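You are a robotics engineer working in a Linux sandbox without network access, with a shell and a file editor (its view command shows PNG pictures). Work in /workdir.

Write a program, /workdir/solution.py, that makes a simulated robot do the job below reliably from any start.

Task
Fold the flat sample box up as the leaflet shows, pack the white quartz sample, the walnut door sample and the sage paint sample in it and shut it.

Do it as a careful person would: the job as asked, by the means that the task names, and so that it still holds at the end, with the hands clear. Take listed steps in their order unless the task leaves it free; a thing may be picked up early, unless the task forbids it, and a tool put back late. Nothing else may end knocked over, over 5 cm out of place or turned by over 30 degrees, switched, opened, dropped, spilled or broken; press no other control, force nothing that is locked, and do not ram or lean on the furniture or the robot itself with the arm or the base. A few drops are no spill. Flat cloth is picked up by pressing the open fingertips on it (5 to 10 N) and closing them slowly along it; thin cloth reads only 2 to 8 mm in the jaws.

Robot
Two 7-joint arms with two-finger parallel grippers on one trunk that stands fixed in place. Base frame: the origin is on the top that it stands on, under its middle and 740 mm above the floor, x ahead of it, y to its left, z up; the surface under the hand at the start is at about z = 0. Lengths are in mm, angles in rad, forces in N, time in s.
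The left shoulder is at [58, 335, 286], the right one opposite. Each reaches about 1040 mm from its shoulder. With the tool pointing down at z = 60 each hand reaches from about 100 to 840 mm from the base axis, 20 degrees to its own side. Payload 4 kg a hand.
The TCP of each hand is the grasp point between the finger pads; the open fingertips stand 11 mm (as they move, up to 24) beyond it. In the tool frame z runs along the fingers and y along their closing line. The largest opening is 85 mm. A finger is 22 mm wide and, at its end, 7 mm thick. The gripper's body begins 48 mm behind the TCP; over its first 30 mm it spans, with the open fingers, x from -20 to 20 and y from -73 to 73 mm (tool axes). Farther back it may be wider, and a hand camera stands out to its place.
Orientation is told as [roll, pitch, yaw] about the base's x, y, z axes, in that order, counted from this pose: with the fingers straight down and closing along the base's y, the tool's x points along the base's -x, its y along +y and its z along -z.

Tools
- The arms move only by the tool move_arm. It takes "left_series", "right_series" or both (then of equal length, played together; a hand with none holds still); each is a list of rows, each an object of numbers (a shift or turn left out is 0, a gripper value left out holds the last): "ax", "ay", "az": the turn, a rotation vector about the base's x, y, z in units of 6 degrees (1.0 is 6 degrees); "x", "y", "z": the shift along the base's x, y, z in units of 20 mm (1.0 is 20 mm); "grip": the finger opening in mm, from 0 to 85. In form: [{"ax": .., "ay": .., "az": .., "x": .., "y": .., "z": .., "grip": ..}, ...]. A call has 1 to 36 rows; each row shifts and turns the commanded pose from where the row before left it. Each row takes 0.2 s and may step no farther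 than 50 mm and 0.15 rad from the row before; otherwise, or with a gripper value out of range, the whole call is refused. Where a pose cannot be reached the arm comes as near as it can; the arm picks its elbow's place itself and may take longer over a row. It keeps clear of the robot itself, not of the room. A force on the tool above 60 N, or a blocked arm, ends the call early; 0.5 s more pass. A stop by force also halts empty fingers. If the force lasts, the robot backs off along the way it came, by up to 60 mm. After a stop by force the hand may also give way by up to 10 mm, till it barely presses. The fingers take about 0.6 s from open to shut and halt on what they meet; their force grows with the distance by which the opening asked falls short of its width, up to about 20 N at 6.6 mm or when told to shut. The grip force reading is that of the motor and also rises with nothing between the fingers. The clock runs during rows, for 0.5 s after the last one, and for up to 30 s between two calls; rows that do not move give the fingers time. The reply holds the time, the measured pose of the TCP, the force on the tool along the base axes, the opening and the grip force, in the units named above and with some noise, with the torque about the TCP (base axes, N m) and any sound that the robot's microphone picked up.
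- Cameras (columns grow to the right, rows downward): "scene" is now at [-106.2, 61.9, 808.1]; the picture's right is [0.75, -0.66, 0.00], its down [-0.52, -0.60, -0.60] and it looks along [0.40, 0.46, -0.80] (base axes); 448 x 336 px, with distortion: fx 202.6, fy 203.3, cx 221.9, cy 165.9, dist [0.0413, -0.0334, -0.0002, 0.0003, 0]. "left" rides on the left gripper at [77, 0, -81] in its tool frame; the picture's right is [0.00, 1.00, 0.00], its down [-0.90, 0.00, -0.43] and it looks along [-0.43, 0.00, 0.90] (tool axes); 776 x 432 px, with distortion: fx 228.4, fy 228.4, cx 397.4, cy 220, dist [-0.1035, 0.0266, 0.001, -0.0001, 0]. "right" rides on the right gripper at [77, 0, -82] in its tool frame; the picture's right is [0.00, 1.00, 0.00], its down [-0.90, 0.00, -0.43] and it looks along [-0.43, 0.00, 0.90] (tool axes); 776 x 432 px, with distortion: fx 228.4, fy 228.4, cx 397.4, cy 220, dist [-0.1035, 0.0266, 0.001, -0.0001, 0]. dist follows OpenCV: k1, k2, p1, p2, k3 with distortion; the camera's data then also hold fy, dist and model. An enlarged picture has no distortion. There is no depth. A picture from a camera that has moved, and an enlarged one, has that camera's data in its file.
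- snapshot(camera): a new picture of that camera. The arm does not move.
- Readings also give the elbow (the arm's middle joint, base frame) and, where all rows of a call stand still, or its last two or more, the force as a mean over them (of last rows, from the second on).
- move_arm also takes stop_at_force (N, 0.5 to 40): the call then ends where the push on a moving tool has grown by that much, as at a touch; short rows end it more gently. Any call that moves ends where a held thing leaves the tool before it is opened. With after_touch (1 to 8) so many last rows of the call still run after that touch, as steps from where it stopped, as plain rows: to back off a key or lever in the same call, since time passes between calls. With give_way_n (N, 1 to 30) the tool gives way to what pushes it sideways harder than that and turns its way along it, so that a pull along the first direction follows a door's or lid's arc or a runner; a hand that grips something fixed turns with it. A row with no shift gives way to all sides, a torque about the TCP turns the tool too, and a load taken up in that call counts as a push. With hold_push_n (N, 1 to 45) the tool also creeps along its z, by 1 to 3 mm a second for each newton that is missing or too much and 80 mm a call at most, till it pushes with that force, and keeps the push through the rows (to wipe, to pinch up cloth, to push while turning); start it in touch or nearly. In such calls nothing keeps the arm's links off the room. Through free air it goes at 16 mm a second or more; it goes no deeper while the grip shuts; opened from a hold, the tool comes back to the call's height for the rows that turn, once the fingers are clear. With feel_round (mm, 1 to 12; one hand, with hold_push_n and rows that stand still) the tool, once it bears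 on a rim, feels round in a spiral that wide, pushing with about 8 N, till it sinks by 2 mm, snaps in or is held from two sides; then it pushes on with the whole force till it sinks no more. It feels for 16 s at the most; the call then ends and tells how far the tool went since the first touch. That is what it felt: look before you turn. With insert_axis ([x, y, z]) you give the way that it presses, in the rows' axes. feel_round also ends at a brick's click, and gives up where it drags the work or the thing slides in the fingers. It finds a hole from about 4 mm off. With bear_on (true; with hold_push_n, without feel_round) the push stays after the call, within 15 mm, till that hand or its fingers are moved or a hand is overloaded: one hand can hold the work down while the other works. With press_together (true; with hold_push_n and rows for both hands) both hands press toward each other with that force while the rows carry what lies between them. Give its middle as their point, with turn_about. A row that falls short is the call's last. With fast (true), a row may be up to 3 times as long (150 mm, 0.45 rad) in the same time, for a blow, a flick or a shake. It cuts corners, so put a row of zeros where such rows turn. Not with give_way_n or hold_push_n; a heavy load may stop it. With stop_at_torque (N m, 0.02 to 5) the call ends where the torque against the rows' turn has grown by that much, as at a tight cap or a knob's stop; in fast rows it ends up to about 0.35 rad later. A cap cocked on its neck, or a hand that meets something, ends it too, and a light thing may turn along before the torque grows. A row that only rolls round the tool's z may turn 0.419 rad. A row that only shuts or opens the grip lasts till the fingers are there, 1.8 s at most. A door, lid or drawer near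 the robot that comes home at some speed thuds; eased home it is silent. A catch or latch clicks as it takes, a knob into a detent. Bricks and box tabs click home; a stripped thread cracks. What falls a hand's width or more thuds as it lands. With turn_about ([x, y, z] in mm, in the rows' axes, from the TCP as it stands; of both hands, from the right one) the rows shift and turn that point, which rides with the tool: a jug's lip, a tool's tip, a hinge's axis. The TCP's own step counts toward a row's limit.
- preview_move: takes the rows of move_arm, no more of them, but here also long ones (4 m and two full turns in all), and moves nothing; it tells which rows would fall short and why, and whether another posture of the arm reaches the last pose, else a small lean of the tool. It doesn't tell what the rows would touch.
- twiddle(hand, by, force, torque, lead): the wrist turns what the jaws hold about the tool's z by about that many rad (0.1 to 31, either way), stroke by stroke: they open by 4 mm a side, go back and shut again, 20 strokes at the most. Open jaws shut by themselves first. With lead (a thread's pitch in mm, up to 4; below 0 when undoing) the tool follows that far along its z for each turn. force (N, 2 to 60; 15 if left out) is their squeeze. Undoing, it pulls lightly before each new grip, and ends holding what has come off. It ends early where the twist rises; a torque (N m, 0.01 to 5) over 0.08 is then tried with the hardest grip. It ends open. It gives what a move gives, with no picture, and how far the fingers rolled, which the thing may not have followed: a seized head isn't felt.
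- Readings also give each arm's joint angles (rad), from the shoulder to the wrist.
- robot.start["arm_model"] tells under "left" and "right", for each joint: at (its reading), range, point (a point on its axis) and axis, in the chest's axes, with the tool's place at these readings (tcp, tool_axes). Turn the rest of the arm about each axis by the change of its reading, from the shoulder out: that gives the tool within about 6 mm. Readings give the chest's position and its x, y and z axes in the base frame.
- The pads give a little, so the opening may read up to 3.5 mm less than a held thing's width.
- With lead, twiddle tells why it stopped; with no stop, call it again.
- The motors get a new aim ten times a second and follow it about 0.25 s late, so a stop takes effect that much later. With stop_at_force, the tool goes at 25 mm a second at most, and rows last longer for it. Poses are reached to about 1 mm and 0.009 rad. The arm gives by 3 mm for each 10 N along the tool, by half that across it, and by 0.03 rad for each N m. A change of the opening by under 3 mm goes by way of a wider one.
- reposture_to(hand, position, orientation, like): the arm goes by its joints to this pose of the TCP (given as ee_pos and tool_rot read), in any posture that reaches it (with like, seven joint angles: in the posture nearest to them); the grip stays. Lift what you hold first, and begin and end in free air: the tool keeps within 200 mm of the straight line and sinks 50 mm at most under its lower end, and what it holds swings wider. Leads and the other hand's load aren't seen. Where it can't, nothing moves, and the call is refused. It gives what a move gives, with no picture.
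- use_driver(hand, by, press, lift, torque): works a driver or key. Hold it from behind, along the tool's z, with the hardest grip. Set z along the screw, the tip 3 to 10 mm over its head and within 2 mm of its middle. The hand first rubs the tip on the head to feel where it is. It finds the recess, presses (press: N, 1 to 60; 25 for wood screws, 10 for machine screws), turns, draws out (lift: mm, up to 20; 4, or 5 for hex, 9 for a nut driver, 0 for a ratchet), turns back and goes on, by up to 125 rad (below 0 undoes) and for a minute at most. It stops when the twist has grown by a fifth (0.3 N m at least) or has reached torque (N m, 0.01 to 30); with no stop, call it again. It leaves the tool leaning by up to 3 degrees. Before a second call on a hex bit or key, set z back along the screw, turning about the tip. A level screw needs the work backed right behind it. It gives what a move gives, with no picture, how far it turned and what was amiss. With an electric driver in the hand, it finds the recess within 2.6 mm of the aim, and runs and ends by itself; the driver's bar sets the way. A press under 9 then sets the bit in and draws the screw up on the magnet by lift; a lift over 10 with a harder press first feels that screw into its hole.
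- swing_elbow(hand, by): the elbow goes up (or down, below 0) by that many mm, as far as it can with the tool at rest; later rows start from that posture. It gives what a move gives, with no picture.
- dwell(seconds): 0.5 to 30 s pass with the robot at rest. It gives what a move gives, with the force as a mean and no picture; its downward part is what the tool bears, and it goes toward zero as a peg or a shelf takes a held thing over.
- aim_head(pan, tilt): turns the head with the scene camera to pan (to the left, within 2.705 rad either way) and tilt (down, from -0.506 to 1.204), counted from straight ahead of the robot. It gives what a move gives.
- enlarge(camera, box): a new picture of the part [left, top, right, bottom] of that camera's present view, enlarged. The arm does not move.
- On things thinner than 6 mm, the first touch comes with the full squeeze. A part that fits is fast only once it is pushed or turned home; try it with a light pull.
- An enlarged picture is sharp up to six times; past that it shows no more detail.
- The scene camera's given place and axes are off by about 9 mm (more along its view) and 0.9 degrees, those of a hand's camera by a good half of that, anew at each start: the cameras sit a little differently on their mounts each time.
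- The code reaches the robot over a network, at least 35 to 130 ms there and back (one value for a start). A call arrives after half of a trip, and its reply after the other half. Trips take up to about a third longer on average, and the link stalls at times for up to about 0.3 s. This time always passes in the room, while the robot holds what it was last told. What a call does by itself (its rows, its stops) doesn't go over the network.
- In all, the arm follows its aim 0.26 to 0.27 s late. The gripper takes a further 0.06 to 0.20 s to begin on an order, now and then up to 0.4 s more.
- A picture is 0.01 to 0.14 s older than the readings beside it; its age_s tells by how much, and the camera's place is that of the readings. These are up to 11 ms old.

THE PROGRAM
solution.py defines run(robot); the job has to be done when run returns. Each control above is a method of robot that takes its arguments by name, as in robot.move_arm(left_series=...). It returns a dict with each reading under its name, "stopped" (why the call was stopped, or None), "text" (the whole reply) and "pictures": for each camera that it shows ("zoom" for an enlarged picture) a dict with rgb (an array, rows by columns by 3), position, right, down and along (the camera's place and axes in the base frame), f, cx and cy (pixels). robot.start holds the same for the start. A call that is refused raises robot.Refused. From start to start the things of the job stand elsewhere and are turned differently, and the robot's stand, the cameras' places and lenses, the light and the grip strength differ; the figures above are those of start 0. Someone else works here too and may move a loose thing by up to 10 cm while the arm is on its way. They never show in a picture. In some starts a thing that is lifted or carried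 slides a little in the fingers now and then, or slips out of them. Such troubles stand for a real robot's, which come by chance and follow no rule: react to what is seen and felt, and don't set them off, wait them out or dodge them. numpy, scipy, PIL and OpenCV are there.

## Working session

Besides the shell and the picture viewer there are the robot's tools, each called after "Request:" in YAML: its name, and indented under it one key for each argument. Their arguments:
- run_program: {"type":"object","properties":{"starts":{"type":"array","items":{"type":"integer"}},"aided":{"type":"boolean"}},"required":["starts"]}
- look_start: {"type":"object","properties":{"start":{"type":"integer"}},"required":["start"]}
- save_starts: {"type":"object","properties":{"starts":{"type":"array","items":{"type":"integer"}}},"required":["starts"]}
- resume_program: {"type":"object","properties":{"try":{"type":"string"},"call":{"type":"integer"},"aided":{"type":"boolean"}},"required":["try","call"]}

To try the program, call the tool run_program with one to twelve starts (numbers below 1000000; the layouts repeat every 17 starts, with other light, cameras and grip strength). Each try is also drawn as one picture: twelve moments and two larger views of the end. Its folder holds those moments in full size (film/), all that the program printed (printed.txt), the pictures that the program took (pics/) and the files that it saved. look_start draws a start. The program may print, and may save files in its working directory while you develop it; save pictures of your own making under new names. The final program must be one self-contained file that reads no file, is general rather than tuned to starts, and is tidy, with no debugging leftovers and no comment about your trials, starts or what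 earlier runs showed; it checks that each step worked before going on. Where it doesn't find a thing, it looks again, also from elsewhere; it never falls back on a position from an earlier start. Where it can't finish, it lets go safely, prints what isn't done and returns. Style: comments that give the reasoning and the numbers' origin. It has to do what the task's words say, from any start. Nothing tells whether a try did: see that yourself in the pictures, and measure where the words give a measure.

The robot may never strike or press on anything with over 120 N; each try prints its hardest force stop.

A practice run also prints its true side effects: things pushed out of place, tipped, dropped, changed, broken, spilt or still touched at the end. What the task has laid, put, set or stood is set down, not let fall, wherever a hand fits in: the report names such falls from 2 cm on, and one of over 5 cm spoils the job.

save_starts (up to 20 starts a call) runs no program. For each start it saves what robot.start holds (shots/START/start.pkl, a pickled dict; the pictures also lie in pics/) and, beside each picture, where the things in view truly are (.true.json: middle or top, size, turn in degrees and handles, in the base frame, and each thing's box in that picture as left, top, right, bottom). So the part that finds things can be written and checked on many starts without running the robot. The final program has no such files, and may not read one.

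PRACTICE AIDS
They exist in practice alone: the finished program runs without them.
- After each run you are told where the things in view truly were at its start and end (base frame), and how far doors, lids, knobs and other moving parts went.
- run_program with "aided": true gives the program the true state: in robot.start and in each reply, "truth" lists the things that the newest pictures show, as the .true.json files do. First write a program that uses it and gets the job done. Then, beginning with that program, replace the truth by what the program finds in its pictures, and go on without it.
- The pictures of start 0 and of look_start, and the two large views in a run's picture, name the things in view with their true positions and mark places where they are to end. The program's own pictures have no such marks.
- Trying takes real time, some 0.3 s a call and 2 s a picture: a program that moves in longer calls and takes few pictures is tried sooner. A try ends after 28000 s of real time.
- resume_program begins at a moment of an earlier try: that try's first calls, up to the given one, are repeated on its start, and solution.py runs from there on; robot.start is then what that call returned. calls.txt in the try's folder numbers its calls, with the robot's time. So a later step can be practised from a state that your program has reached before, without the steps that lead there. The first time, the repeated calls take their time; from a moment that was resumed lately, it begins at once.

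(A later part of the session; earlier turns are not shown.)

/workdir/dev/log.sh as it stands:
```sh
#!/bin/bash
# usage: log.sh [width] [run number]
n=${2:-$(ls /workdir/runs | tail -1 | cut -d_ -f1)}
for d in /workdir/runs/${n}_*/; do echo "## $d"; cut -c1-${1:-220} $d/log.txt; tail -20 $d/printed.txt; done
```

```bash
cd /workdir && ls && ls dev dev/src && wc -l dev/src/*.py && cat dev/x2.py && cat dev/run1.py && cat dev/build.sh && tail -30 solution.py
```

```text
__pycache__
dev
log.txt
pics
runs
shots
solution.py
start0
tmp
dev:
aided.py
base.py
build.sh
ed.py
exp.py
kin0.py
log.sh
mock.py
mont.py
run1.py
run2.py
run3.py
run4.py
run5.py
src
t_comp.py
t_first.py
t_kin.py
t_map.py
t_map2.py
t_map3.py
t_plan.py
truthroom.py
vis.py
x1.py
x2.py
x3.py
x4.py

dev/src:
10_geometry.py
20_arm.py
30_box.py
40_plan.py
45_strokes.py
50_motion.py
65_crew.py
70_job.py
   91 dev/src/10_geometry.py
  160 dev/src/20_arm.py
   97 dev/src/30_box.py
  331 dev/src/40_plan.py
  353 dev/src/45_strokes.py
  170 dev/src/50_motion.py
  385 dev/src/65_crew.py
  210 dev/src/70_job.py
 1797 total
START = 9; FIRST = 11
def setup(job):
    job.seen.look('left'); job.seen.look('right')
    for n, a in {'front wall': 89.5, 'wall top': 94.9, 'inner wall': 84.3, 'left front ear': 89.5, 'right front ear': 89.5, 'left side': 91, 'right side': 91, 'left back ear': 81, 'right back ear': 74}.items():
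        TRUTH.setdefault(n, {'now': a})
    job.seen.update(); log(job.seen.angles)

QUIET = {"let go", "released"}; PICS = False
FIRST = 0; LAST_STEP = 99
def run(robot):
    listen(robot); job = Job(robot)
    setup(job)
    for index in range(FIRST, min(len(STEPS), LAST_STEP + 1)):
        elsewhere = False
        for attempt in range(3):
            log('==', index, *STEPS[index])
            try:
                job.do(index, elsewhere); break
            except Trouble as t:
                log('TROUBLE', t); job.note('trouble', 'left'); job.note('trouble', 'right')
                elsewhere = isinstance(t, OutOfReach)
                if STEPS[index][0] == 'shut': break
                job.back_off(); job.seen.look('left'); job.seen.look('right')
        else:
            break
        if STEPS[index][0] == 'roll' and job.seen.angles['front wall'] < 80: break
    robot.dwell(seconds=5); take_truth(robot.snapshot(camera='right')); take_truth(robot.snapshot(camera='left')); log(changed())
def setup(job): pass
#!/bin/bash
# usage: build.sh [extra dev files...]
cd /workdir; cat dev/src/*.py "$@" > solution.py; python3 -m py_compile solution.py
        return r
    robot.move_arm = move_arm

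QUIET = {"let go", "released"}; PICS = False
FIRST = 0; LAST_STEP = 99
def run(robot):
    listen(robot); job = Job(robot)
    setup(job)
    for index in range(FIRST, min(len(STEPS), LAST_STEP + 1)):
        elsewhere = False
        for attempt in range(3):
            log('==', index, *STEPS[index])
            try:
                job.do(index, elsewhere); break
            except Trouble as t:
                log('TROUBLE', t); job.note('trouble', 'left'); job.note('trouble', 'right')
                elsewhere = isinstance(t, OutOfReach)
                if STEPS[index][0] == 'shut': break
                job.back_off(); job.seen.look('left'); job.seen.look('right')
        else:
            break
        if STEPS[index][0] == 'roll' and job.seen.angles['front wall'] < 80: break
    robot.dwell(seconds=5); take_truth(robot.snapshot(camera='right')); take_truth(robot.snapshot(camera='left')); log(changed())
def setup(job): pass
START = 9; FIRST = 11
def setup(job):
    job.seen.look('left'); job.seen.look('right')
    for n, a in {'front wall': 89.5, 'wall top': 94.9, 'inner wall': 84.3, 'left front ear': 89.5, 'right front ear': 89.5, 'left side': 91, 'right side': 91, 'left back ear': 81, 'right back ear': 74}.items():
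        TRUTH.setdefault(n, {'now': a})
    job.seen.update(); log(job.seen.angles)
```

Request:
resume_program:
  try: "046_start9"
  call: 280
  aided: true

```text
start 9: the program ran to its end; ended at 977 s after 193 calls; force stops 0; side effects: none; picture: runs/047_start9/film.png
truly, at the start (base frame, mm): flat sample box middle [312.0, 362.0, 2.0], turned 108.0 degrees; white quartz sample middle [632.0, 616.0, 10.0], turned -45.0 degrees; flat sample box inside top [310.0, 361.0, 3.0], turned 108.0 degrees; walnut door sample middle [423.0, 663.0, 10.0], turned 16.0 degrees; sage paint sample middle [600.0, 354.0, 10.0], turned -135.0 degrees; sample box leaflet middle [364.0, 30.0, 133.0], turned -142.0 degrees; flat sample box right front ear middle [392.0, 511.0, 2.0], turned to -0.0 degrees (shut 90.0, open 0.0); flat sample box wall top middle [456.0, 408.0, 2.0], turned to -0.0 degrees (shut 90.0, open 0.0); flat sample box front wall middle [428.0, 399.0, 2.0], turned to -0.0 degrees (shut 90.0, open 0.0); flat sample box inner wall middle [483.0, 417.0, 2.0], turned to 0.0 degrees (shut 90.0, open 0.0); flat sample box right side middle [276.0, 473.0, 2.0], turned to 0.0 degrees (shut 90.0, open 0.0); flat sample box left front ear middle [465.0, 288.0, 2.0], turned to -0.0 degrees (shut 90.0, open 0.0); flat sample box left side middle [348.0, 250.0, 2.0], turned to 0.0 degrees (shut 90.0, open 0.0); flat sample box left back ear middle [233.0, 213.0, 2.0], turned to 0.0 degrees (shut 90.0, open 0.0); flat sample box right back ear middle [160.0, 435.0, 2.0], turned to 0.0 degrees (shut 90.0, open 0.0); flat sample box back wall middle [196.0, 324.0, 2.0], turned to -0.0 degrees (shut 90.0, open 0.0)
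truly, at the end (base frame, mm): flat sample box middle [455.0, 366.0, 2.0], turned 110.0 degrees; white quartz sample middle [405.0, 348.0, 13.0], turned -71.0 degrees; flat sample box inside top [453.0, 365.0, 3.0], turned 110.0 degrees; walnut door sample middle [487.0, 338.0, 13.0], turned 19.0 degrees; sage paint sample middle [468.0, 405.0, 13.0], turned -161.0 degrees; flat sample box wall top middle [543.0, 397.0, 53.0], turned to 85.0 degrees (shut 90.0, open 0.0); flat sample box left side middle [486.0, 280.0, 27.0], turned to 89.8 degrees (shut 90.0, open 0.0); flat sample box inner wall middle [540.0, 396.0, 28.0], turned to 94.1 degrees (shut 90.0, open 0.0); flat sample box front wall middle [546.0, 398.0, 27.0], turned to 89.5 degrees (shut 90.0, open 0.0); flat sample box left back ear middle [384.0, 273.0, 27.0], turned to 81.4 degrees (shut 90.0, open 0.0); flat sample box right side middle [424.0, 453.0, 27.0], turned to 88.9 degrees (shut 90.0, open 0.0); flat sample box right back ear middle [338.0, 393.0, 28.0], turned to 74.6 degrees (shut 90.0, open 0.0); flat sample box back wall middle [340.0, 325.0, 2.0], turned to 0.1 degrees (shut 90.0, open 0.0); flat sample box left lid wing middle [260.0, 208.0, 41.0], turned to 100.1 degrees (shut 90.0, open 0.0); flat sample box lid middle [231.0, 286.0, 21.0], turned to 12.1 degrees (shut 90.0, open 0.0); sample box leaflet middle [364.0, 30.0, 133.0], turned -142.0 degrees
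truly, parts that move: flat sample box right front ear turns from 90 (shut) to 0 (open) degrees: -0 at the start, -0 to 90 on the way, 89.8 at the end; flat sample box wall top turns from 90 (shut) to 0 (open) degrees: -0 at the start, -0 to 94.9 on the way, 85 at the end; flat sample box front wall turns from 90 (shut) to 0 (open) degrees: -0 at the start, -0 to 89.6 on the way, 89.5 at the end; flat sample box inner wall turns from 90 (shut) to 0 (open) degrees: 0 at the start, 0 to 103 on the way, 94.1 at the end; flat sample box right side turns from 90 (shut) to 0 (open) degrees: 0 at the start, 0 to 91.3 on the way, 88.9 at the end; flat sample box left front ear turns from 90 (shut) to 0 (open) degrees: -0 at the start, -0 to -0 on the way, -0 at the end; flat sample box left side turns from 90 (shut) to 0 (open) degrees: 0 at the start, 0 to 91.3 on the way, 89.8 at the end; flat sample box left back ear turns from 90 (shut) to 0 (open) degrees: 0 at the start, 0 to 82.1 on the way, 81.4 at the end
```

```bash
cd /workdir && dev/log.sh 220 | grep -v " lift l\| lift r" | head -120
```

```text
## /workdir/runs/047_start9/
{'left back ear': 81.3, 'left side': 91.3, 'wall top': 94.9, 'back wall': 0.0, 'front wall': 89.5, 'inner wall': 84.3, 'right back ear': 74.2, 'right side': 91.2, 'lid': -0.0, 'left lid wing': 0.2, 'right lid wing': 0.0,
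== 11 crease lid flap
   score None
   slide [325. 349.  27.] [465. 369.  19.] 11
TROUBLE the right arm finds no place to wait in
  520 trouble l tip=95,49,94 e=0,0,0 F=0,0,0 w=0 oF=0,0,-2  fw=90 iw=84 lbe=81 lfe=90 ls=91 rbe=74 rfe=90 rs=91 wt=95 box=[325. 349.  27.]t0
  520 trouble r tip=-53,-49,22 e=0,0,0 F=0,0,-2 w=0 oF=0,0,0  
== 11 crease lid flap
   score None
   slide [325. 349.  27.] [465. 369.  19.] 11
  592 gripped l tip=93,0,25 e=0,0,0 F=0,0,0 w=10 oF=-1,0,-1  iw=86 lid=0 box=[325. 348.  27.]t0
  595 slid l tip=225,-58,25 e=-1,0,0 F=-1,0,0 w=10 oF=0,0,1  box=[464. 369.  19.]t0
  608 bear l tip=-174,0,4 e=0,0,0 F=-1,1,40 w=0 oF=1,-1,0  wt=93
   way right (-35, -12, 1)
  625 bear l tip=-174,0,4 e=0,0,0 F=9,0,41 w=0 oF=-1,0,0  
  631 edge r tip=-384,-34,1 e=0,0,0 F=-1,0,0 w=0 oF=8,-1,40  
  646 deepest r tip=-312,-35,12 e=1,0,1 F=-1,0,3 w=0 oF=7,0,40  flap=163 rlw=1
  652 creased r tip=-312,-36,6 e=0,0,0 F=0,2,24 w=0 oF=7,-1,40  llw=1 flap=172
  654 done r tip=-351,-42,92 e=0,0,0 F=0,0,-1 w=0 oF=7,0,40  flap=100
== 12 crease left lid wing
   score 53.0
  664 bear l tip=-250,44,9 e=0,0,0 F=2,0,40 w=0 oF=0,0,0  box=[461. 369.  19.]t0
   way right (0, 12, -1)
  688 bear l tip=-250,44,9 e=0,0,0 F=-1,10,41 w=0 oF=0,-1,0  
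  694 edge r tip=-265,-142,1 e=0,0,0 F=1,0,0 w=0 oF=-1,8,41  
  709 deepest r tip=-265,-69,13 e=0,0,3 F=1,-3,4 w=0 oF=-1,8,41  llw=161
  714 creased r tip=-265,-70,6 e=0,0,0 F=0,2,25 w=0 oF=-1,8,40  llw=172 box=[461. 368.  19.]t0
  716 done r tip=-270,-110,91 e=0,0,0 F=1,0,0 w=0 oF=-1,8,40  llw=100
== 13 crease right lid wing
   score 52.0
  733 bear r tip=-250,-46,2 e=0,0,0 F=-1,1,38 w=0 oF=0,0,-1  box=[462. 368.  19.]t0
   way left (22, 24, 1)
  741 bear r tip=-250,-46,2 e=0,0,0 F=1,-11,41 w=0 oF=1,0,0  
  747 edge l tip=-243,141,2 e=0,0,0 F=-1,2,0 w=0 oF=0,-10,40  box=[462. 369.  19.]t0
  763 deepest l tip=-243,69,14 e=0,-1,2 F=-1,1,5 w=0 oF=1,-9,41  rlw=160 box=[462. 369.  19.]t0
  769 creased l tip=-243,69,7 e=0,0,0 F=2,-2,27 w=0 oF=1,-10,40  rlw=172
  771 done l tip=-244,101,103 e=0,0,0 F=-1,0,1 w=0 oF=0,-9,40  rlw=100
== 14 lift back wall
   score 62.0
  793 bear l tip=0,0,2 e=0,0,0 F=3,-1,38 w=0 oF=0,0,0  bw=0 box=[459. 367.  19.]t0
   way right (0, -24, 1)
  800 pinched r tip=-331,0,23 e=0,0,0 F=-2,1,1 w=3 oF=2,-2,39  flap=90
  808 raised r tip=-233,-3,192 e=3,-2,-7 F=5,2,-9 w=3 oF=0,-2,38  bw=19 fw=89 iw=94 lbe=82 ls=90 lid=38 flap=60 rbe=78 rs=88 wt=85 box=[458. 366.  20.]t0
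  811 done r tip=-281,0,181 e=0,0,1 F=0,0,0 w=50 oF=2,-2,38  bw=2 fw=90 lid=12 flap=81 rbe=75 rs=89 box=[458. 366.  19.]t0
== 15 upright back wall
   score 51.0
  828 bear l tip=0,0,7 e=0,0,0 F=2,-1,39 w=0 oF=1,0,1  rbe=74 box=[456. 366.  19.]t0
   way right (-45, -24, -1)
  838 lid 0 r tip=-333,-45,49 e=0,0,0 F=-1,0,0 w=0 oF=2,1,39  bw=3 lid=15 flap=84
  839 lid 2 r tip=-311,-46,100 e=0,0,0 F=-1,-1,1 w=0 oF=2,1,39  bw=8 lid=25
  840 lid 4 r tip=-278,-46,144 e=0,-1,-1 F=-1,-1,-1 w=0 oF=2,0,38  bw=13 lid=36
  842 lid 6 r tip=-236,-45,180 e=0,0,0 F=-1,-1,0 w=0 oF=2,0,38  lid=51 rbe=75
  843 lid 8 r tip=-185,-46,204 e=0,0,-1 F=1,0,2 w=0 oF=1,0,38  bw=0 lid=11 flap=93
  845 lid 10 r tip=-131,-46,217 e=-1,-1,0 F=0,-1,0 w=0 oF=0,-1,39  bw=1
  846 lid 12 r tip=-87,-45,216 e=-1,0,-1 F=0,-1,0 w=0 oF=0,-1,40  
  852 held r tip=-87,-45,216 e=-1,0,-1 F=0,-1,-1 w=0 oF=0,0,40  
  857 done r tip=-318,-46,204 e=0,-1,0 F=0,0,0 w=0 oF=1,-1,40  
== 16 pack white quartz sample
   score 80.0
  870 grasped l tip=249,179,4 e=0,1,-1 F=1,0,0 w=48 oF=1,0,1  lbe=81 rbe=74 box=[455. 366.  19.]t0
  877 carried l tip=-53,0,14 e=1,0,-1 F=0,0,-3 w=48 oF=0,1,0  
  878 down l tip=-53,0,7 e=0,0,0 F=0,0,-2 w=48 oF=0,0,1  
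== 17 pack walnut door sample
   score 80.0
  890 grasped l tip=66,291,7 e=0,-1,-1 F=-1,0,0 w=48 oF=-1,0,0  
  897 carried l tip=23,-33,17 e=-1,-1,-1 F=0,0,-1 w=48 oF=0,0,0  
  898 down l tip=23,-32,10 e=0,0,0 F=1,-1,1 w=48 oF=0,0,0  
== 18 pack sage paint sample
   score 80.0
  913 grasped l tip=287,22,7 e=0,0,-1 F=0,0,-1 w=48 oF=0,0,0  
  919 carried l tip=24,32,18 e=0,0,0 F=-1,1,-1 w=48 oF=0,1,-1  
  920 down l tip=25,32,10 e=0,0,0 F=-1,0,-1 w=48 oF=1,1,0  
== 19 shut lid
   score 67.0
   way left (-45, -24, -1)
  938 lid 0 l tip=-334,-44,43 e=1,1,0 F=0,0,0 w=0 oF=0,1,0  bw=2 lid=16
  940 lid 2 l tip=-314,-45,95 e=0,0,0 F=-1,0,0 w=0 oF=1,0,-1  bw=6 lid=26
  942 lid 4 l tip=-282,-44,141 e=0,1,0 F=0,0,0 w=0 oF=1,0,0  bw=11 lid=37 box=[455. 366.  20.]t0
  944 lid 6 l tip=-239,-45,178 e=0,0,0 F=-1,1,0 w=0 oF=0,0,-1  bw=13 lid=50 rbe=75
  945 lid 8 l tip=-189,-44,204 e=0,1,0 F=0,-1,0 w=0 oF=1,0,0  bw=0 lid=12 flap=95
  947 lid 10 l tip=-134,-44,217 e=0,1,0 F=0,0,-1 w=0 oF=0,-1,-1  
  949 lid 12 l tip=-88,-45,217 e=0,0,-1 F=0,0,1 w=0 oF=0,0,0  
  950 lid 14 l tip=-50,-45,206 e=1,0,-1 F=0,0,0 w=0 oF=1,0,1  
  952 lid 16 l tip=-19,-45,183 e=0,0,-1 F=0,0,0 w=0 oF=-1,0,0  
  953 lid 18 l tip=3,-45,154 e=0,0,-1 F=0,-1,0 w=0 oF=1,0,0  
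  955 lid 20 l tip=19,-44,122 e=0,1,-1 F=0,0,-1 w=0 oF=1,0,0  
  956 lid 22 l tip=32,-44,90 e=0,1,-1 F=1,1,0 w=0 oF=0,0,0  
  958 lid 24 l tip=36,-45,55 e=1,0,-1 F=0,0,0 w=0 oF=0,-1,0  
  964 pressed l tip=27,-41,24 e=0,0,0 F=2,0,13 w=0 oF=-1,0,0  
  968 eased l tip=33,-44,59 e=0,0,0 F=1,0,0 w=0 oF=1,1,0  
  971 done l tip=35,-46,198 e=0,0,1 F=0,0,0 w=0 oF=1,0,0  
```

View /workdir/runs/047_start9/film.png

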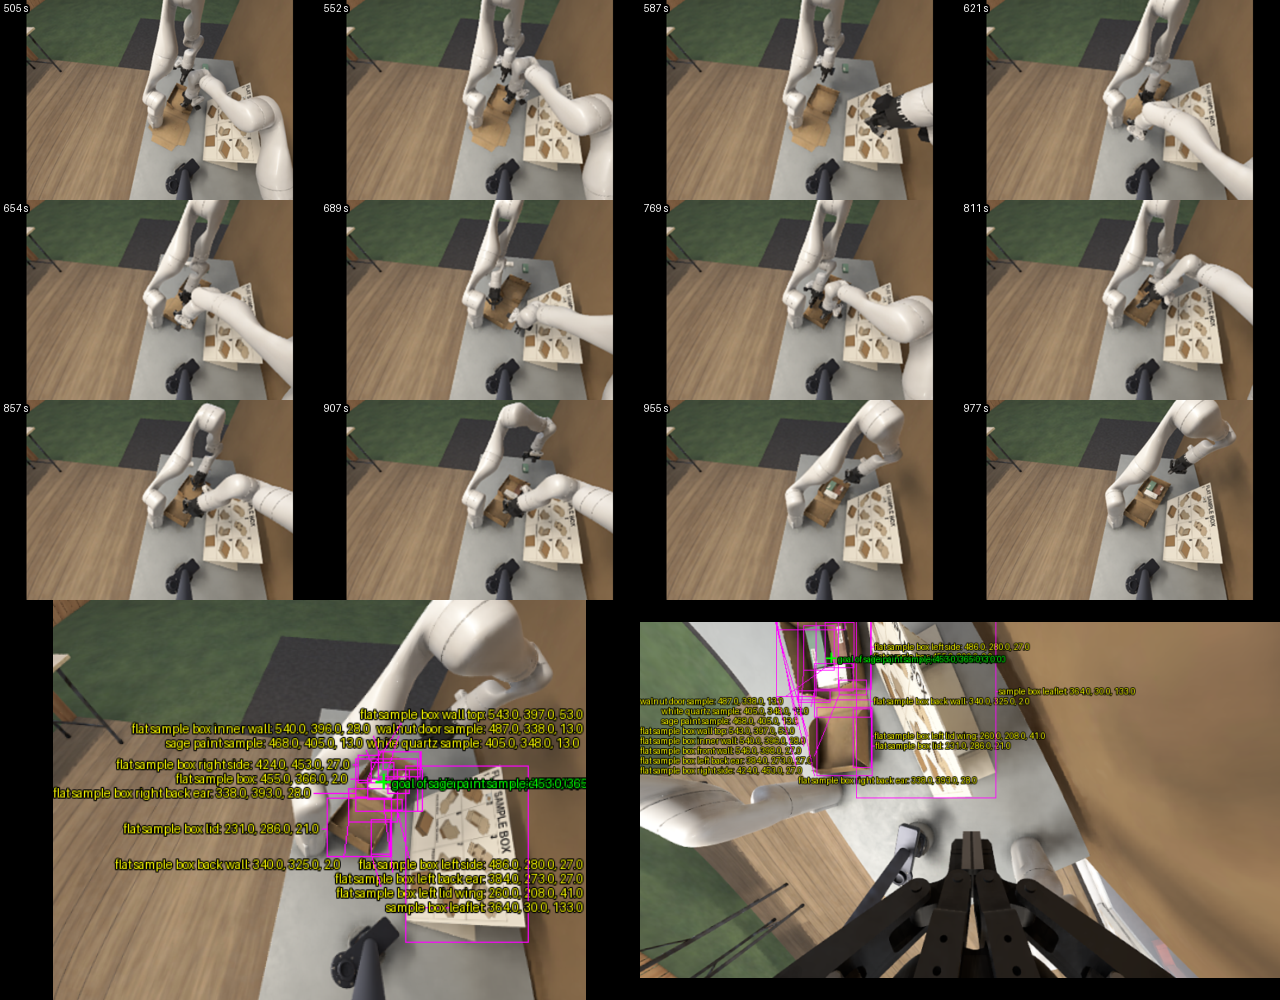

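```bash
cd /workdir && cat dev/src/30_box.py dev/src/45_strokes.py
```

```text
# --------------------------------------------------------------------------- the box

# The blank, measured in pictures of it. Its frame: origin under the middle of the floor,
# x toward the front wall, z up. The card is 3 mm thick and creases in its middle plane.
CARD = 3.0
FLOOR_X, FLOOR_Y, WALL = 96.5, 91.5, 50.0
TOP_X, INNER_X, INNER_END = 147.7, 154.4, 201.0
LID_X, FLAP_X, FLAP_END = -147.6, -330.8, -374.0
LID_Y, WING_END = 87.7, 131.5
EAR_X, EAR = 93.0, 57.0
SIDES = {"left": -1, "right": 1}


def make_panels():
    """name: parent, a point of the crease, the way from it to the free edge, the outline."""
    def mirrored(half):
        return half + [(x, -y) for x, y in reversed(half)]

    panels = {
        "floor": (None, (0, 0), (1, 0), mirrored([(-FLOOR_X, FLOOR_Y), (FLOOR_X, FLOOR_Y)])),
        "front wall": ("floor", (FLOOR_X, 0), (1, 0),
                       mirrored([(FLOOR_X, FLOOR_Y), (TOP_X, FLOOR_Y)])),
        "wall top": ("front wall", (TOP_X, 0), (1, 0), mirrored([(TOP_X, 88), (INNER_X, 88)])),
        "inner wall": ("wall top", (INNER_X, 0), (1, 0),
                       mirrored([(INNER_X, 88), (INNER_END, 86)])),
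        "back wall": ("floor", (-FLOOR_X, 0), (-1, 0),
                      mirrored([(LID_X, FLOOR_Y), (-FLOOR_X, FLOOR_Y)])),
        "lid": ("back wall", (LID_X, 0), (-1, 0), mirrored([(FLAP_X, LID_Y), (LID_X, LID_Y)])),
        "lid flap": ("lid", (FLAP_X, 0), (-1, 0), mirrored([(FLAP_END, 71), (FLAP_X, 83)])),
    }
    for side, s in SIDES.items():
        hinge, edge = s * FLOOR_Y, s * (FLOOR_Y + WALL)
        panels[side + " side"] = ("floor", (0, hinge), (0, s), [
            (-EAR_X, hinge), (EAR_X, hinge), (EAR_X, edge), (-EAR_X, edge)])
        for end, e in (("front", 1), ("back", -1)):
            panels[f"{side} {end} ear"] = (side + " side", (e * EAR_X, s * 116), (e, 0), [
                (e * x, s * y) for x, y in [(EAR_X, 94), (EAR_X + EAR, 94), (EAR_X + EAR, 127),
                                            (134, 138), (EAR_X, 139.5)]])
        panels[side + " lid wing"] = ("lid", (-265, s * LID_Y), (0, s), [
            (x, s * y) for x, y in [(-150, LID_Y), (-156, 99), (-170, 112), (-197, 126),
                                    (-222, WING_END), (-307, WING_END), (-324, LID_Y)]])
    return panels


PANELS = make_panels()
EARS = [name for name in PANELS if name.endswith("ear")]
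WINGS = [side + " lid wing" for side in SIDES]
ROLL = ["front wall", "wall top", "inner wall"]
LID_FLAPS = ["lid flap"] + WINGS
BACK, LID_LENGTH, LID_REACH = -LID_X - FLOOR_X, LID_X - FLAP_X, -FLAP_X - FLOOR_X


def crease(name):
    """A point of a panel's crease, the way to its free edge and the axis that folds it up."""
    _, point, out, _ = PANELS[name]
    out = np.array([*out, 0.0])
    return np.array([*point, CARD / 2]), out, np.cross(out, UP)


def outline(name, height=CARD / 2):
    return np.array([(x, y, height) for x, y in PANELS[name][3]], float)


def panel_frames(angles):
    """For each panel the rotation and shift from its flat place to its folded one."""
    frames = {"floor": (np.eye(3), np.zeros(3))}
    for name, (parent, *_) in PANELS.items():
        if parent:
            point, _, axis = crease(name)
            R, t = frames[parent]
            fold = turn(axis, angles.get(name, 0.0))
            frames[name] = (R @ fold, t + R @ (point - fold @ point))
    return frames


def raised_solids(angles, without=()):
    """The panels that stand off the table, in the box's frame."""
    items = []
    for name, (R, t) in panel_frames(angles).items():
        flat = outline(name)
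        if name not in without and (flat @ R.T + t)[:, 2].max() > 6:
            low, high = flat.min(0), flat.max(0)
            items.append(solid(R @ (low + high) / 2 + t, (high - low) / 2, R, CARD / 2))
    return Solids(items)


def box_points(angles, spacing=22.0):
    """Points all along the panels' edges, in the box's frame."""
    points = []
    for name, (R, t) in panel_frames(angles).items():
        corners = outline(name) @ R.T + t
        for a, b in zip(corners, np.roll(corners, -1, 0)):
            count = int(np.linalg.norm(b - a) / spacing) + 1
            points.append(np.linspace(a, b, count, endpoint=False))
    return np.vstack(points)


# --------------------------------------------------------------------------- the strokes

HOVER = 78.0  # fingertip height that clears the standing walls
LEANS = (0, -12, 12, -24, 24, -34, 34)


def hold_ways(spots, beside):
    """Shut fingertips press the card on the table; they lean only the way that they are stiff."""
    def make(spot, heading, lean, roll):
        R = turn(UP, heading) @ turn(EY, lean) @ turn(UP, roll) @ TOOL_DOWN
        low = np.abs(R[2, :2]) @ TIP_HALF
        tip = np.array([(*spot, HOVER), (*spot, CARD)]) + low * UP
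        return tip - TIP * R[:, 2], [R, R], [0, 0]

    choices = [(lean * 0.25 + lean ** 2 / 200 + 2 * (roll > 0), (spot, heading, lean, roll))
               for spot in spots for heading in range(0, 360, 30) for lean in (0, 14, 27, 38)
               for roll in (0, 180) if lean or not roll]
    return Ways(make, choices, beside, room=8.0)


class EdgeStroke:
    """Shut fingertips that work on a panel from beyond its free edge, narrow side first.

    Points are (way out from the crease, height) of the fingertips' leading lower edge.
    """

    def __init__(self, name, along, lean, flip):
        point, self.out, axis = crease(name)
        self.origin = point * [1, 1, 0] + along * axis
        self.R = turn(self.out, lean) @ tool_axes(-UP, flip * axis)
        self.edge = (TIP * self.R[:, 2] - TIP_HALF[0] * self.out
                     - TIP_HALF[1] * abs(self.R[2, 1]) * UP)

    def poses(self, points):
        points = np.array(points, float)
        P = self.origin + points[:, :1] * self.out + points[:, 1:] * UP - self.edge
        return P, np.repeat(self.R[None], len(P), 0), np.zeros(len(P))


def push_points(length, deepest, under=14.0):
    """Where the fingertips go to push a slightly raised panel over to `deepest` degrees.

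    Up to the upright their side bears on the panel's edge, then their end on its back.
    """
    points = [(length + 14, 2.0), (length - 4, 2.0)]
    for a in np.radians(np.linspace(36, deepest, int((deepest - 36) / 9) + 2)):
        radius = length - under * np.clip((np.degrees(a) - 70) / 25, 0, 1)
        drop = under * np.clip((95 - np.degrees(a)) / 25, 0, 1)
        points.append((radius * np.cos(a) + CARD / 2 * np.sin(a),
                       CARD / 2 * (1 - np.cos(a)) + radius * np.sin(a) - drop))
    return points


def edge_ways(name, points, alongs, beside):
    """Ways for an EdgeStroke through `points`, from and to a place above the walls."""
    points = np.array(points, float)
    keys = points[np.linspace(0, len(points) - 1, 4).astype(int)]
    keys = np.vstack([(keys[0, 0] + 8, HOVER), (keys[0, 0] + 8, 0), keys[1:],
                      (keys[-1, 0], HOVER + 10)])
    return finger_ways(lambda *choice: EdgeStroke(name, *choice).poses(keys), alongs, beside)


def ear_path(name, angles, sweep, heading, lean, roll):
    """The side of the shut fingers takes an ear round its upright crease, through `sweep`.

    The push also tips the side wall inward, and the ear's end then drags on the card under it.
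    So the fingertips begin low and far out, and rise only once the ear is well on its way.
    """
    R = turn(UP, heading) @ turn(EY, lean) @ turn(UP, roll) @ TOOL_DOWN
    side, shift = panel_frames(angles)[PANELS[name][0]]
    point, out, axis = crease(name)
    fingers = np.array(list(itertools.product((-11, 11), (-7, 7), (0, -24)))) @ R.T
    tips = []
    for angle in sweep:
        share = np.clip(angle / 70, 0, 1)
        height = 17 + 8 * share
        point[1] = np.sign(point[1]) * (FLOOR_Y + height)
        fold = side @ turn(axis, angle)
        back = -fold[:, 2]
        standoff = CARD / 2 - (fingers @ back).min()
        tip = side @ point + shift + (45 - 7 * share) * fold @ out + standoff * back
        tips.append([*tip[:2], height + np.abs(R[2, :2]) @ TIP_HALF])
    tips = np.array([[*tips[0][:2], HOVER], *tips, [*tips[-1][:2], HOVER]])
    return tips - TIP * R[:, 2], np.repeat(R[None], len(tips), 0), np.zeros(len(tips))


def ear_ways(name, angles, sweep, beside):
    """Early in the sweep the fingertips have to lead: the hand may not lean over the ear."""
    side = panel_frames(angles)[PANELS[name][0]][0]
    backs = -(side @ turn(crease(name)[2], np.array([0.0, 40.0])))[:, :, 2]
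    choices = [(lean * 0.25 + lean ** 2 / 150, (heading, lean, roll))
               for heading in range(0, 360, 30) for lean in (0, 14, 26)
               for roll in (0, 90, 180, 270) if lean or not roll
               if (backs @ turn(UP, heading) @ EX).min() * lean > -0.5]
    return Ways(lambda *choice: ear_path(name, angles, sweep, *choice), choices, beside)


def stand_path(name, along, lean, flip):
    """The side of the shut fingers pushes a side wall from outside to just past the upright."""
    return EdgeStroke(name, along, lean, flip).poses(
        [(24, HOVER), (24, 30), (-5, 30), (14, 34), (14, HOVER)])


def finger_ways(make, alongs, beside):
    """Ways for a stroke that may be made anywhere along a crease, and leaning along it."""
    return Ways(make, [(abs(lean) * 0.2 + lean ** 2 / 150 + abs(along) * 0.04, (along, lean, flip))
                       for along in alongs for lean in LEANS for flip in (-1, 1)], beside)


def jaw_poses(name, lines, along, lean, flip):
    """Poses of jaws that close across a panel's crease, leaning along it by `lean`.

    Each line: the outer fingertip's place (out from the crease, height), the tool's tilt outward
    and the opening.
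    """
    point, out, axis = crease(name)
    P, R = [], []
    for x, z, tilt, opening in lines:
        upright = turn(axis, -tilt) @ tool_axes(-UP, flip * out)
        middle = (point * [1, 1, 0] + along * axis + x * out + z * UP
                  - opening / 2 * flip * upright[:, 1])
        leaning = upright @ turn(EY, lean * flip)
        P.append(middle - TIP_HALF[0] * abs(np.sin(np.radians(lean))) * upright[:, 2] / 2
                 - tip_reach(opening) * leaning[:, 2])
        R.append(leaning)
    return np.array(P), np.array(R), np.array(lines, float)[:, 3]


def jaw_ways(name, lines, alongs, beside):
    choices = [(abs(lean) * 0.3 + lean ** 2 / 100 + abs(along) * 0.04, (along, lean, flip))
               for along in alongs for lean in LEANS for flip in (-1, 1)]
    return Ways(lambda *choice: jaw_poses(name, lines, *choice), choices, beside)


def inner_wall_line(angles):
    """The inner wall's crease and its free edge, each as (out from the front crease, height)."""
    R, t = panel_frames(angles)["inner wall"]
    ends = np.array([(INNER_X, 0, CARD / 2), (INNER_END, 0, CARD / 2)]) @ R.T + t
    return ends[:, [0, 2]] - [FLOOR_X, 0]


def roll_lines(angles):
    """The tip of the inner finger pushes the front wall up and the inner wall over and down. The
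    outer finger follows, and keeps the front wall up once the push begins to point outward."""
    def touch(wall, top, slope):
        root = inner_wall_line({"front wall": wall, "wall top": top})[0]
        sine, cosine = np.sin(np.radians(slope)), np.cos(np.radians(slope))
        return root + 32 * np.array([cosine, sine]) + CARD / 2 * np.array([sine, -cosine])

    start, top = angles.get("front wall", 0), angles.get("wall top", 0)
    bend = top + angles.get("inner wall", 0)
    across, along = np.array([0.866, -0.5]), np.array([0.5, 0.866])  # at a tilt of 30 degrees
    tips = [touch(wall, top, wall + bend) + 50 * across for wall in np.linspace(start, 90, 4)]
    tips += [touch(90, slope - 100, slope) + 48 * across for slope in (120, 143)]
    tips = [tips[0] + 22 * across + 50 * along, tips[0] + 22 * across] + tips
    lines = [(*tip, 30, 43) for tip in tips]
    for slope in range(165, 226, 15):
        x, z = touch(90, min(slope - 100, 96), slope)
        tilt = np.interp(slope, [195, 255], [30, 0])
        outer = np.interp(slope, [165, 195], [6, CARD / 2])
        opening = (outer - x) / np.cos(np.radians(tilt))
        lines.append((outer, z - opening * np.sin(np.radians(tilt)), tilt, opening))
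    # The tabs scrape over the floor before they reach their slots. The pads would hold the inner
    # wall down on it, so they shut on its very end.
    return lines + [(1.5, 15, 10, 29), (1.5, 7, 0, 26), (1.5, 7, 0, 10), (11.5, HOVER + 5, 0, 30)]


def seat_path(along, lean, flip):
    """The end of the shut fingers comes down across the wall top."""
    return EdgeStroke("front wall", along, lean, flip).poses([(-15.5, 88), (-15.5, 55)])


def grip_lines(name, angles):
    """Jaws come down over a standing wall and shut on it, half way up."""
    if name == "front wall":
        middle = 3.35 - CARD - 3.7  # the roll is 9.7 mm thick, inward of its crease
    else:
        middle = 30 * np.cos(np.radians(angles[name]))
    return [(middle + 24, HOVER, 0, 48), (middle + 24, 25, 0, 48), (middle, 25, 0, 0)]


def lift_lid_lines():
    """The jaws take the standing flap and lift the lid by it, round the back wall's crease."""
    def line(wall, opening, above=0.0):
        sine, cosine = np.sin(np.radians(wall)), np.cos(np.radians(wall))
        root = np.array([LID_REACH * (cosine - 1), LID_REACH * sine + CARD / 2])
        tilt = -0.6 * wall  # the flap's own crease takes up the rest of the turn
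        sine, cosine = np.sin(np.radians(tilt)), np.cos(np.radians(tilt))
        tip = root + (19 + above) * np.array([sine, cosine]) + opening / 2 * np.array([cosine, -sine])
        return *tip, tilt, opening

    return ([line(0, 44, 56), line(0, 44)] + [line(wall, 0) for wall in np.linspace(0, 50, 6)]
            + [line(28, 0), line(28, 50), line(28, 50, 50)])


def lid_points(start, end):
    """Where the fingertips go to push the lid from behind, from one slope to another.

    Points are (way out from the back wall's crease, height). Up to 90 degrees the back wall and
    the lid rise as one, with the fingers' side at the lid's end. Then the wall stands against
    the ears and the lid goes on alone, with the fingers' end on its back.
    """
    points = []
    for slope in np.linspace(start, end, int((end - start) / 7) + 2):
        a, wall = np.radians([slope, min(slope, 90)])
        radius = LID_LENGTH - 20 * np.clip((slope - 70) / 25, 0, 1) - 20 * np.clip(
            (slope - 110) / 40, 0, 1)
        drop = 20 * np.clip((95 - slope) / 25, 0, 1)
        points.append((BACK * np.cos(wall) + radius * np.cos(a) + CARD / 2 * np.sin(a),
                       BACK * np.sin(wall) + radius * np.sin(a) + CARD / 2 * (1 - np.cos(a)) - drop))
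    return np.array(points)


def lid_ways(points, beside):
    keys = points[np.linspace(0, len(points) - 1, 5).astype(int)]
    keys = np.vstack([keys[0] + (35, 50), keys[0] + (35, -15), keys, keys[-1] + (0, 40)])
    choices = [(abs(lean) * 0.2 + lean ** 2 / 150 + abs(along) * 0.08, (along, lean, flip))
               for along in (0, -45, 45) for lean in LEANS for flip in (-1, 1)]
    return Ways(lambda *choice: EdgeStroke("back wall", *choice).poses(keys), choices, beside)


# How deep each crease is folded. Held there for some seconds, card springs back to 0.6 of that.
# The sides yield only 162 degrees, as their ears then bear on the flat walls.
DEEPEST = {"side": 168.0, "ear": 156.0, "front wall": 84.0, "wing": 168.0, "flap": 168.0}
ALONGS = {"side": (0, -50, 50), "front wall": (0, -40, 40), "wing": (0, -22, 22),
          "flap": (0, -35, 35)}
FLOOR_SPOTS = [(0, 0), (-50, -45), (-50, 45), (50, -45), (50, 45)]
LID_SPOTS = [(-240, 0), (-190, -40), (-190, 40), (-290, -40), (-290, 40), (-175, 0),
             (-250, -45), (-250, 45)]


def kind_of(name):
    return name if name in DEEPEST else name.split()[-1]


def edge_force(name):
    """The push (N) against a flat panel's edge whose friction then lifts it.

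    A crease breaks at 0.22 N m, which takes 10 N on a short panel. The long front flap needs 3 N,
    and with more than 10 N it would buckle and break the wrong crease.
    """
    return 7.0 if name in ROLL else 15.0


def panel_length(name):
    """From a crease to the panel's free edge."""
    point, out, _ = crease(name)
    return ((outline("inner wall" if name in ROLL else name) - point) @ out).max()


def make_step(kind, name, angles):
    """A step of this kind on the named panel, with the box standing as `angles` say."""
    if kind in ("lift", "upright", "shut"):
        moving = ["back wall", "lid"] + LID_FLAPS
    else:
        moving = ROLL if name in ROLL else [name] + [e for e in EARS if PANELS[e][0] == name]
    beside = raised_solids(angles, without=moving)
    stages, shove = [{name: 90}], None
    footing = outline("floor") * 0.8
    if kind in ("crease", "ear"):
        deepest = DEEPEST[kind_of(name)]
        stages.append({name: deepest})
    if kind == "crease":
        length, alongs = panel_length(name), ALONGS[kind_of(name)]
        work = edge_ways(name, push_points(length, deepest), alongs, beside)
        point, out, axis = crease(name)
        footing = np.vstack([footing] + [point + (length + 36) * out + a * axis for a in alongs])
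        shove = -out * edge_force(name)
    elif kind == "ear":
        work = ear_ways(name, angles, [angles.get(name, 0) - 22, 40, 100, deepest], beside)
    elif kind == "stand":
        work = finger_ways(lambda *choice: stand_path(name, *choice), (0, -55, 55), beside)
    elif kind == "roll":
        work = jaw_ways(name, roll_lines(angles), (0, -45, 45), beside)
        stages.append({name: 90, "wall top": 80})
    elif kind == "seat":
        work = finger_ways(seat_path, (0, -40, 40), beside)
    elif kind == "lift":
        work, stages = jaw_ways("lid flap", lift_lid_lines(), (0, -30, 30), beside), [{name: 50}]
    else:
        slope = angles.get("back wall", 0) + angles.get("lid", 0)
        work = lid_ways(lid_points(slope - 4, 98 if kind == "upright" else 180), beside)
        stages = [{"back wall": 92, "lid": 12}]
    if name in LID_FLAPS:
        footing = np.vstack([footing, outline("lid")])
    stages = [angles] + [{**angles, **stage} for stage in stages]
    swept = sum((raised_solids(stage, set(PANELS) - set(moving)) for stage in stages[1:]),
                raised_solids(angles))
    hold = None if kind in ("seat", "shut") else hold_ways(
        LID_SPOTS if name in LID_FLAPS else FLOOR_SPOTS, swept)
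    return Step(work, hold, stages, footing, shove)


# The samples, measured in pictures; and their places in the box (x, y, turn). The first lies
# across at the back, where the gap between the ears leaves room for a finger. That keeps all
# three 10 mm from where the lid's flap and wings come down, with a finger's room between them.
SAMPLE_HALF = np.array([50.0, 24.0, 10.0])
BERTHS = {"white quartz sample": (-55.0, 0.0, 90.0), "walnut door sample": (24.0, -32.0, 0.0),
          "sage paint sample": (24.0, 32.0, 0.0)}
GRASP_LEANS = (0, -14, 14, -28, 28)


def sample_solid(spot):
    return solid((*spot[:2], SAMPLE_HALF[2]), SAMPLE_HALF, turn(UP, spot[2]))


def grasp_pose(lean, flip):
    """The TCP's pose in a sample's frame: jaws across it, fingertips 5 mm above its underside."""
    R = turn(UP, 90 - 90 * flip) @ turn(EY, lean) @ TOOL_DOWN
    return (5 + abs(R[2, 0]) * TIP_HALF[0]) * UP - tip_reach(48) * R[:, 2], R


def grasp_ways(spot, height, opening, beside, leans=GRASP_LEANS):
    """Ways to take a sample up from a spot, or to put it down there."""
    turned, shift = placed(spot)

    def make(lean, flip):
        P, R = grasp_pose(lean, flip)
        P = turned @ P + shift + height * UP
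        return [P + HOVER * UP, P], [turned @ R] * 2, [opening] * 2

    return Ways(make, [(abs(lean) * 0.5, (lean, flip)) for lean in leans for flip in (1, -1)],
                beside, room=0.0)


def pack_step(name, angles, workers=HANDS):
    work = grasp_ways(BERTHS[name], CARD, 56.0, raised_solids(angles), leans=GRASP_LEANS[:3])
    return Step(work, None, [angles], outline("floor"), workers=workers)


def after(kind, name, angles):
    """The angles that a step is expected to leave."""
    rest = {"side": 90, "ear": 90, "front wall": 42, "wing": 98, "flap": 98}
    if kind == "crease":
        ears = {ear: -41 for ear in EARS if PANELS[ear][0] == name}
        return {**angles, name: rest[kind_of(name)], **ears}
    if kind == "ear":
        return {**angles, name: rest["ear"], PANELS[name][0]: 81}
    return {**angles, **{
        "stand": {name: 89}, 
        "roll": dict.fromkeys(ROLL + EARS[::2], 90), "lift": {name: 24}, "upright": {name: 52},
        "seat": {}, "pack": {}, "shut": {"back wall": 90, "lid": 90}}[kind]}


TRAY_STEPS = [("crease", "right side"), ("crease", "left side"), ("ear", "right back ear"),
              ("ear", "right front ear"), ("stand", "right side"), ("ear", "left front ear"),
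              ("ear", "left back ear"), ("stand", "left side"), ("crease", "front wall"),
              ("roll", "front wall"), ("seat", "front wall")]
LID_STEPS = [("crease", name) for name in LID_FLAPS] + [("lift", "back wall"),
                                                         ("upright", "back wall")]
STEPS = TRAY_STEPS + LID_STEPS + [("pack", name) for name in BERTHS] + [("shut", "lid")]
```

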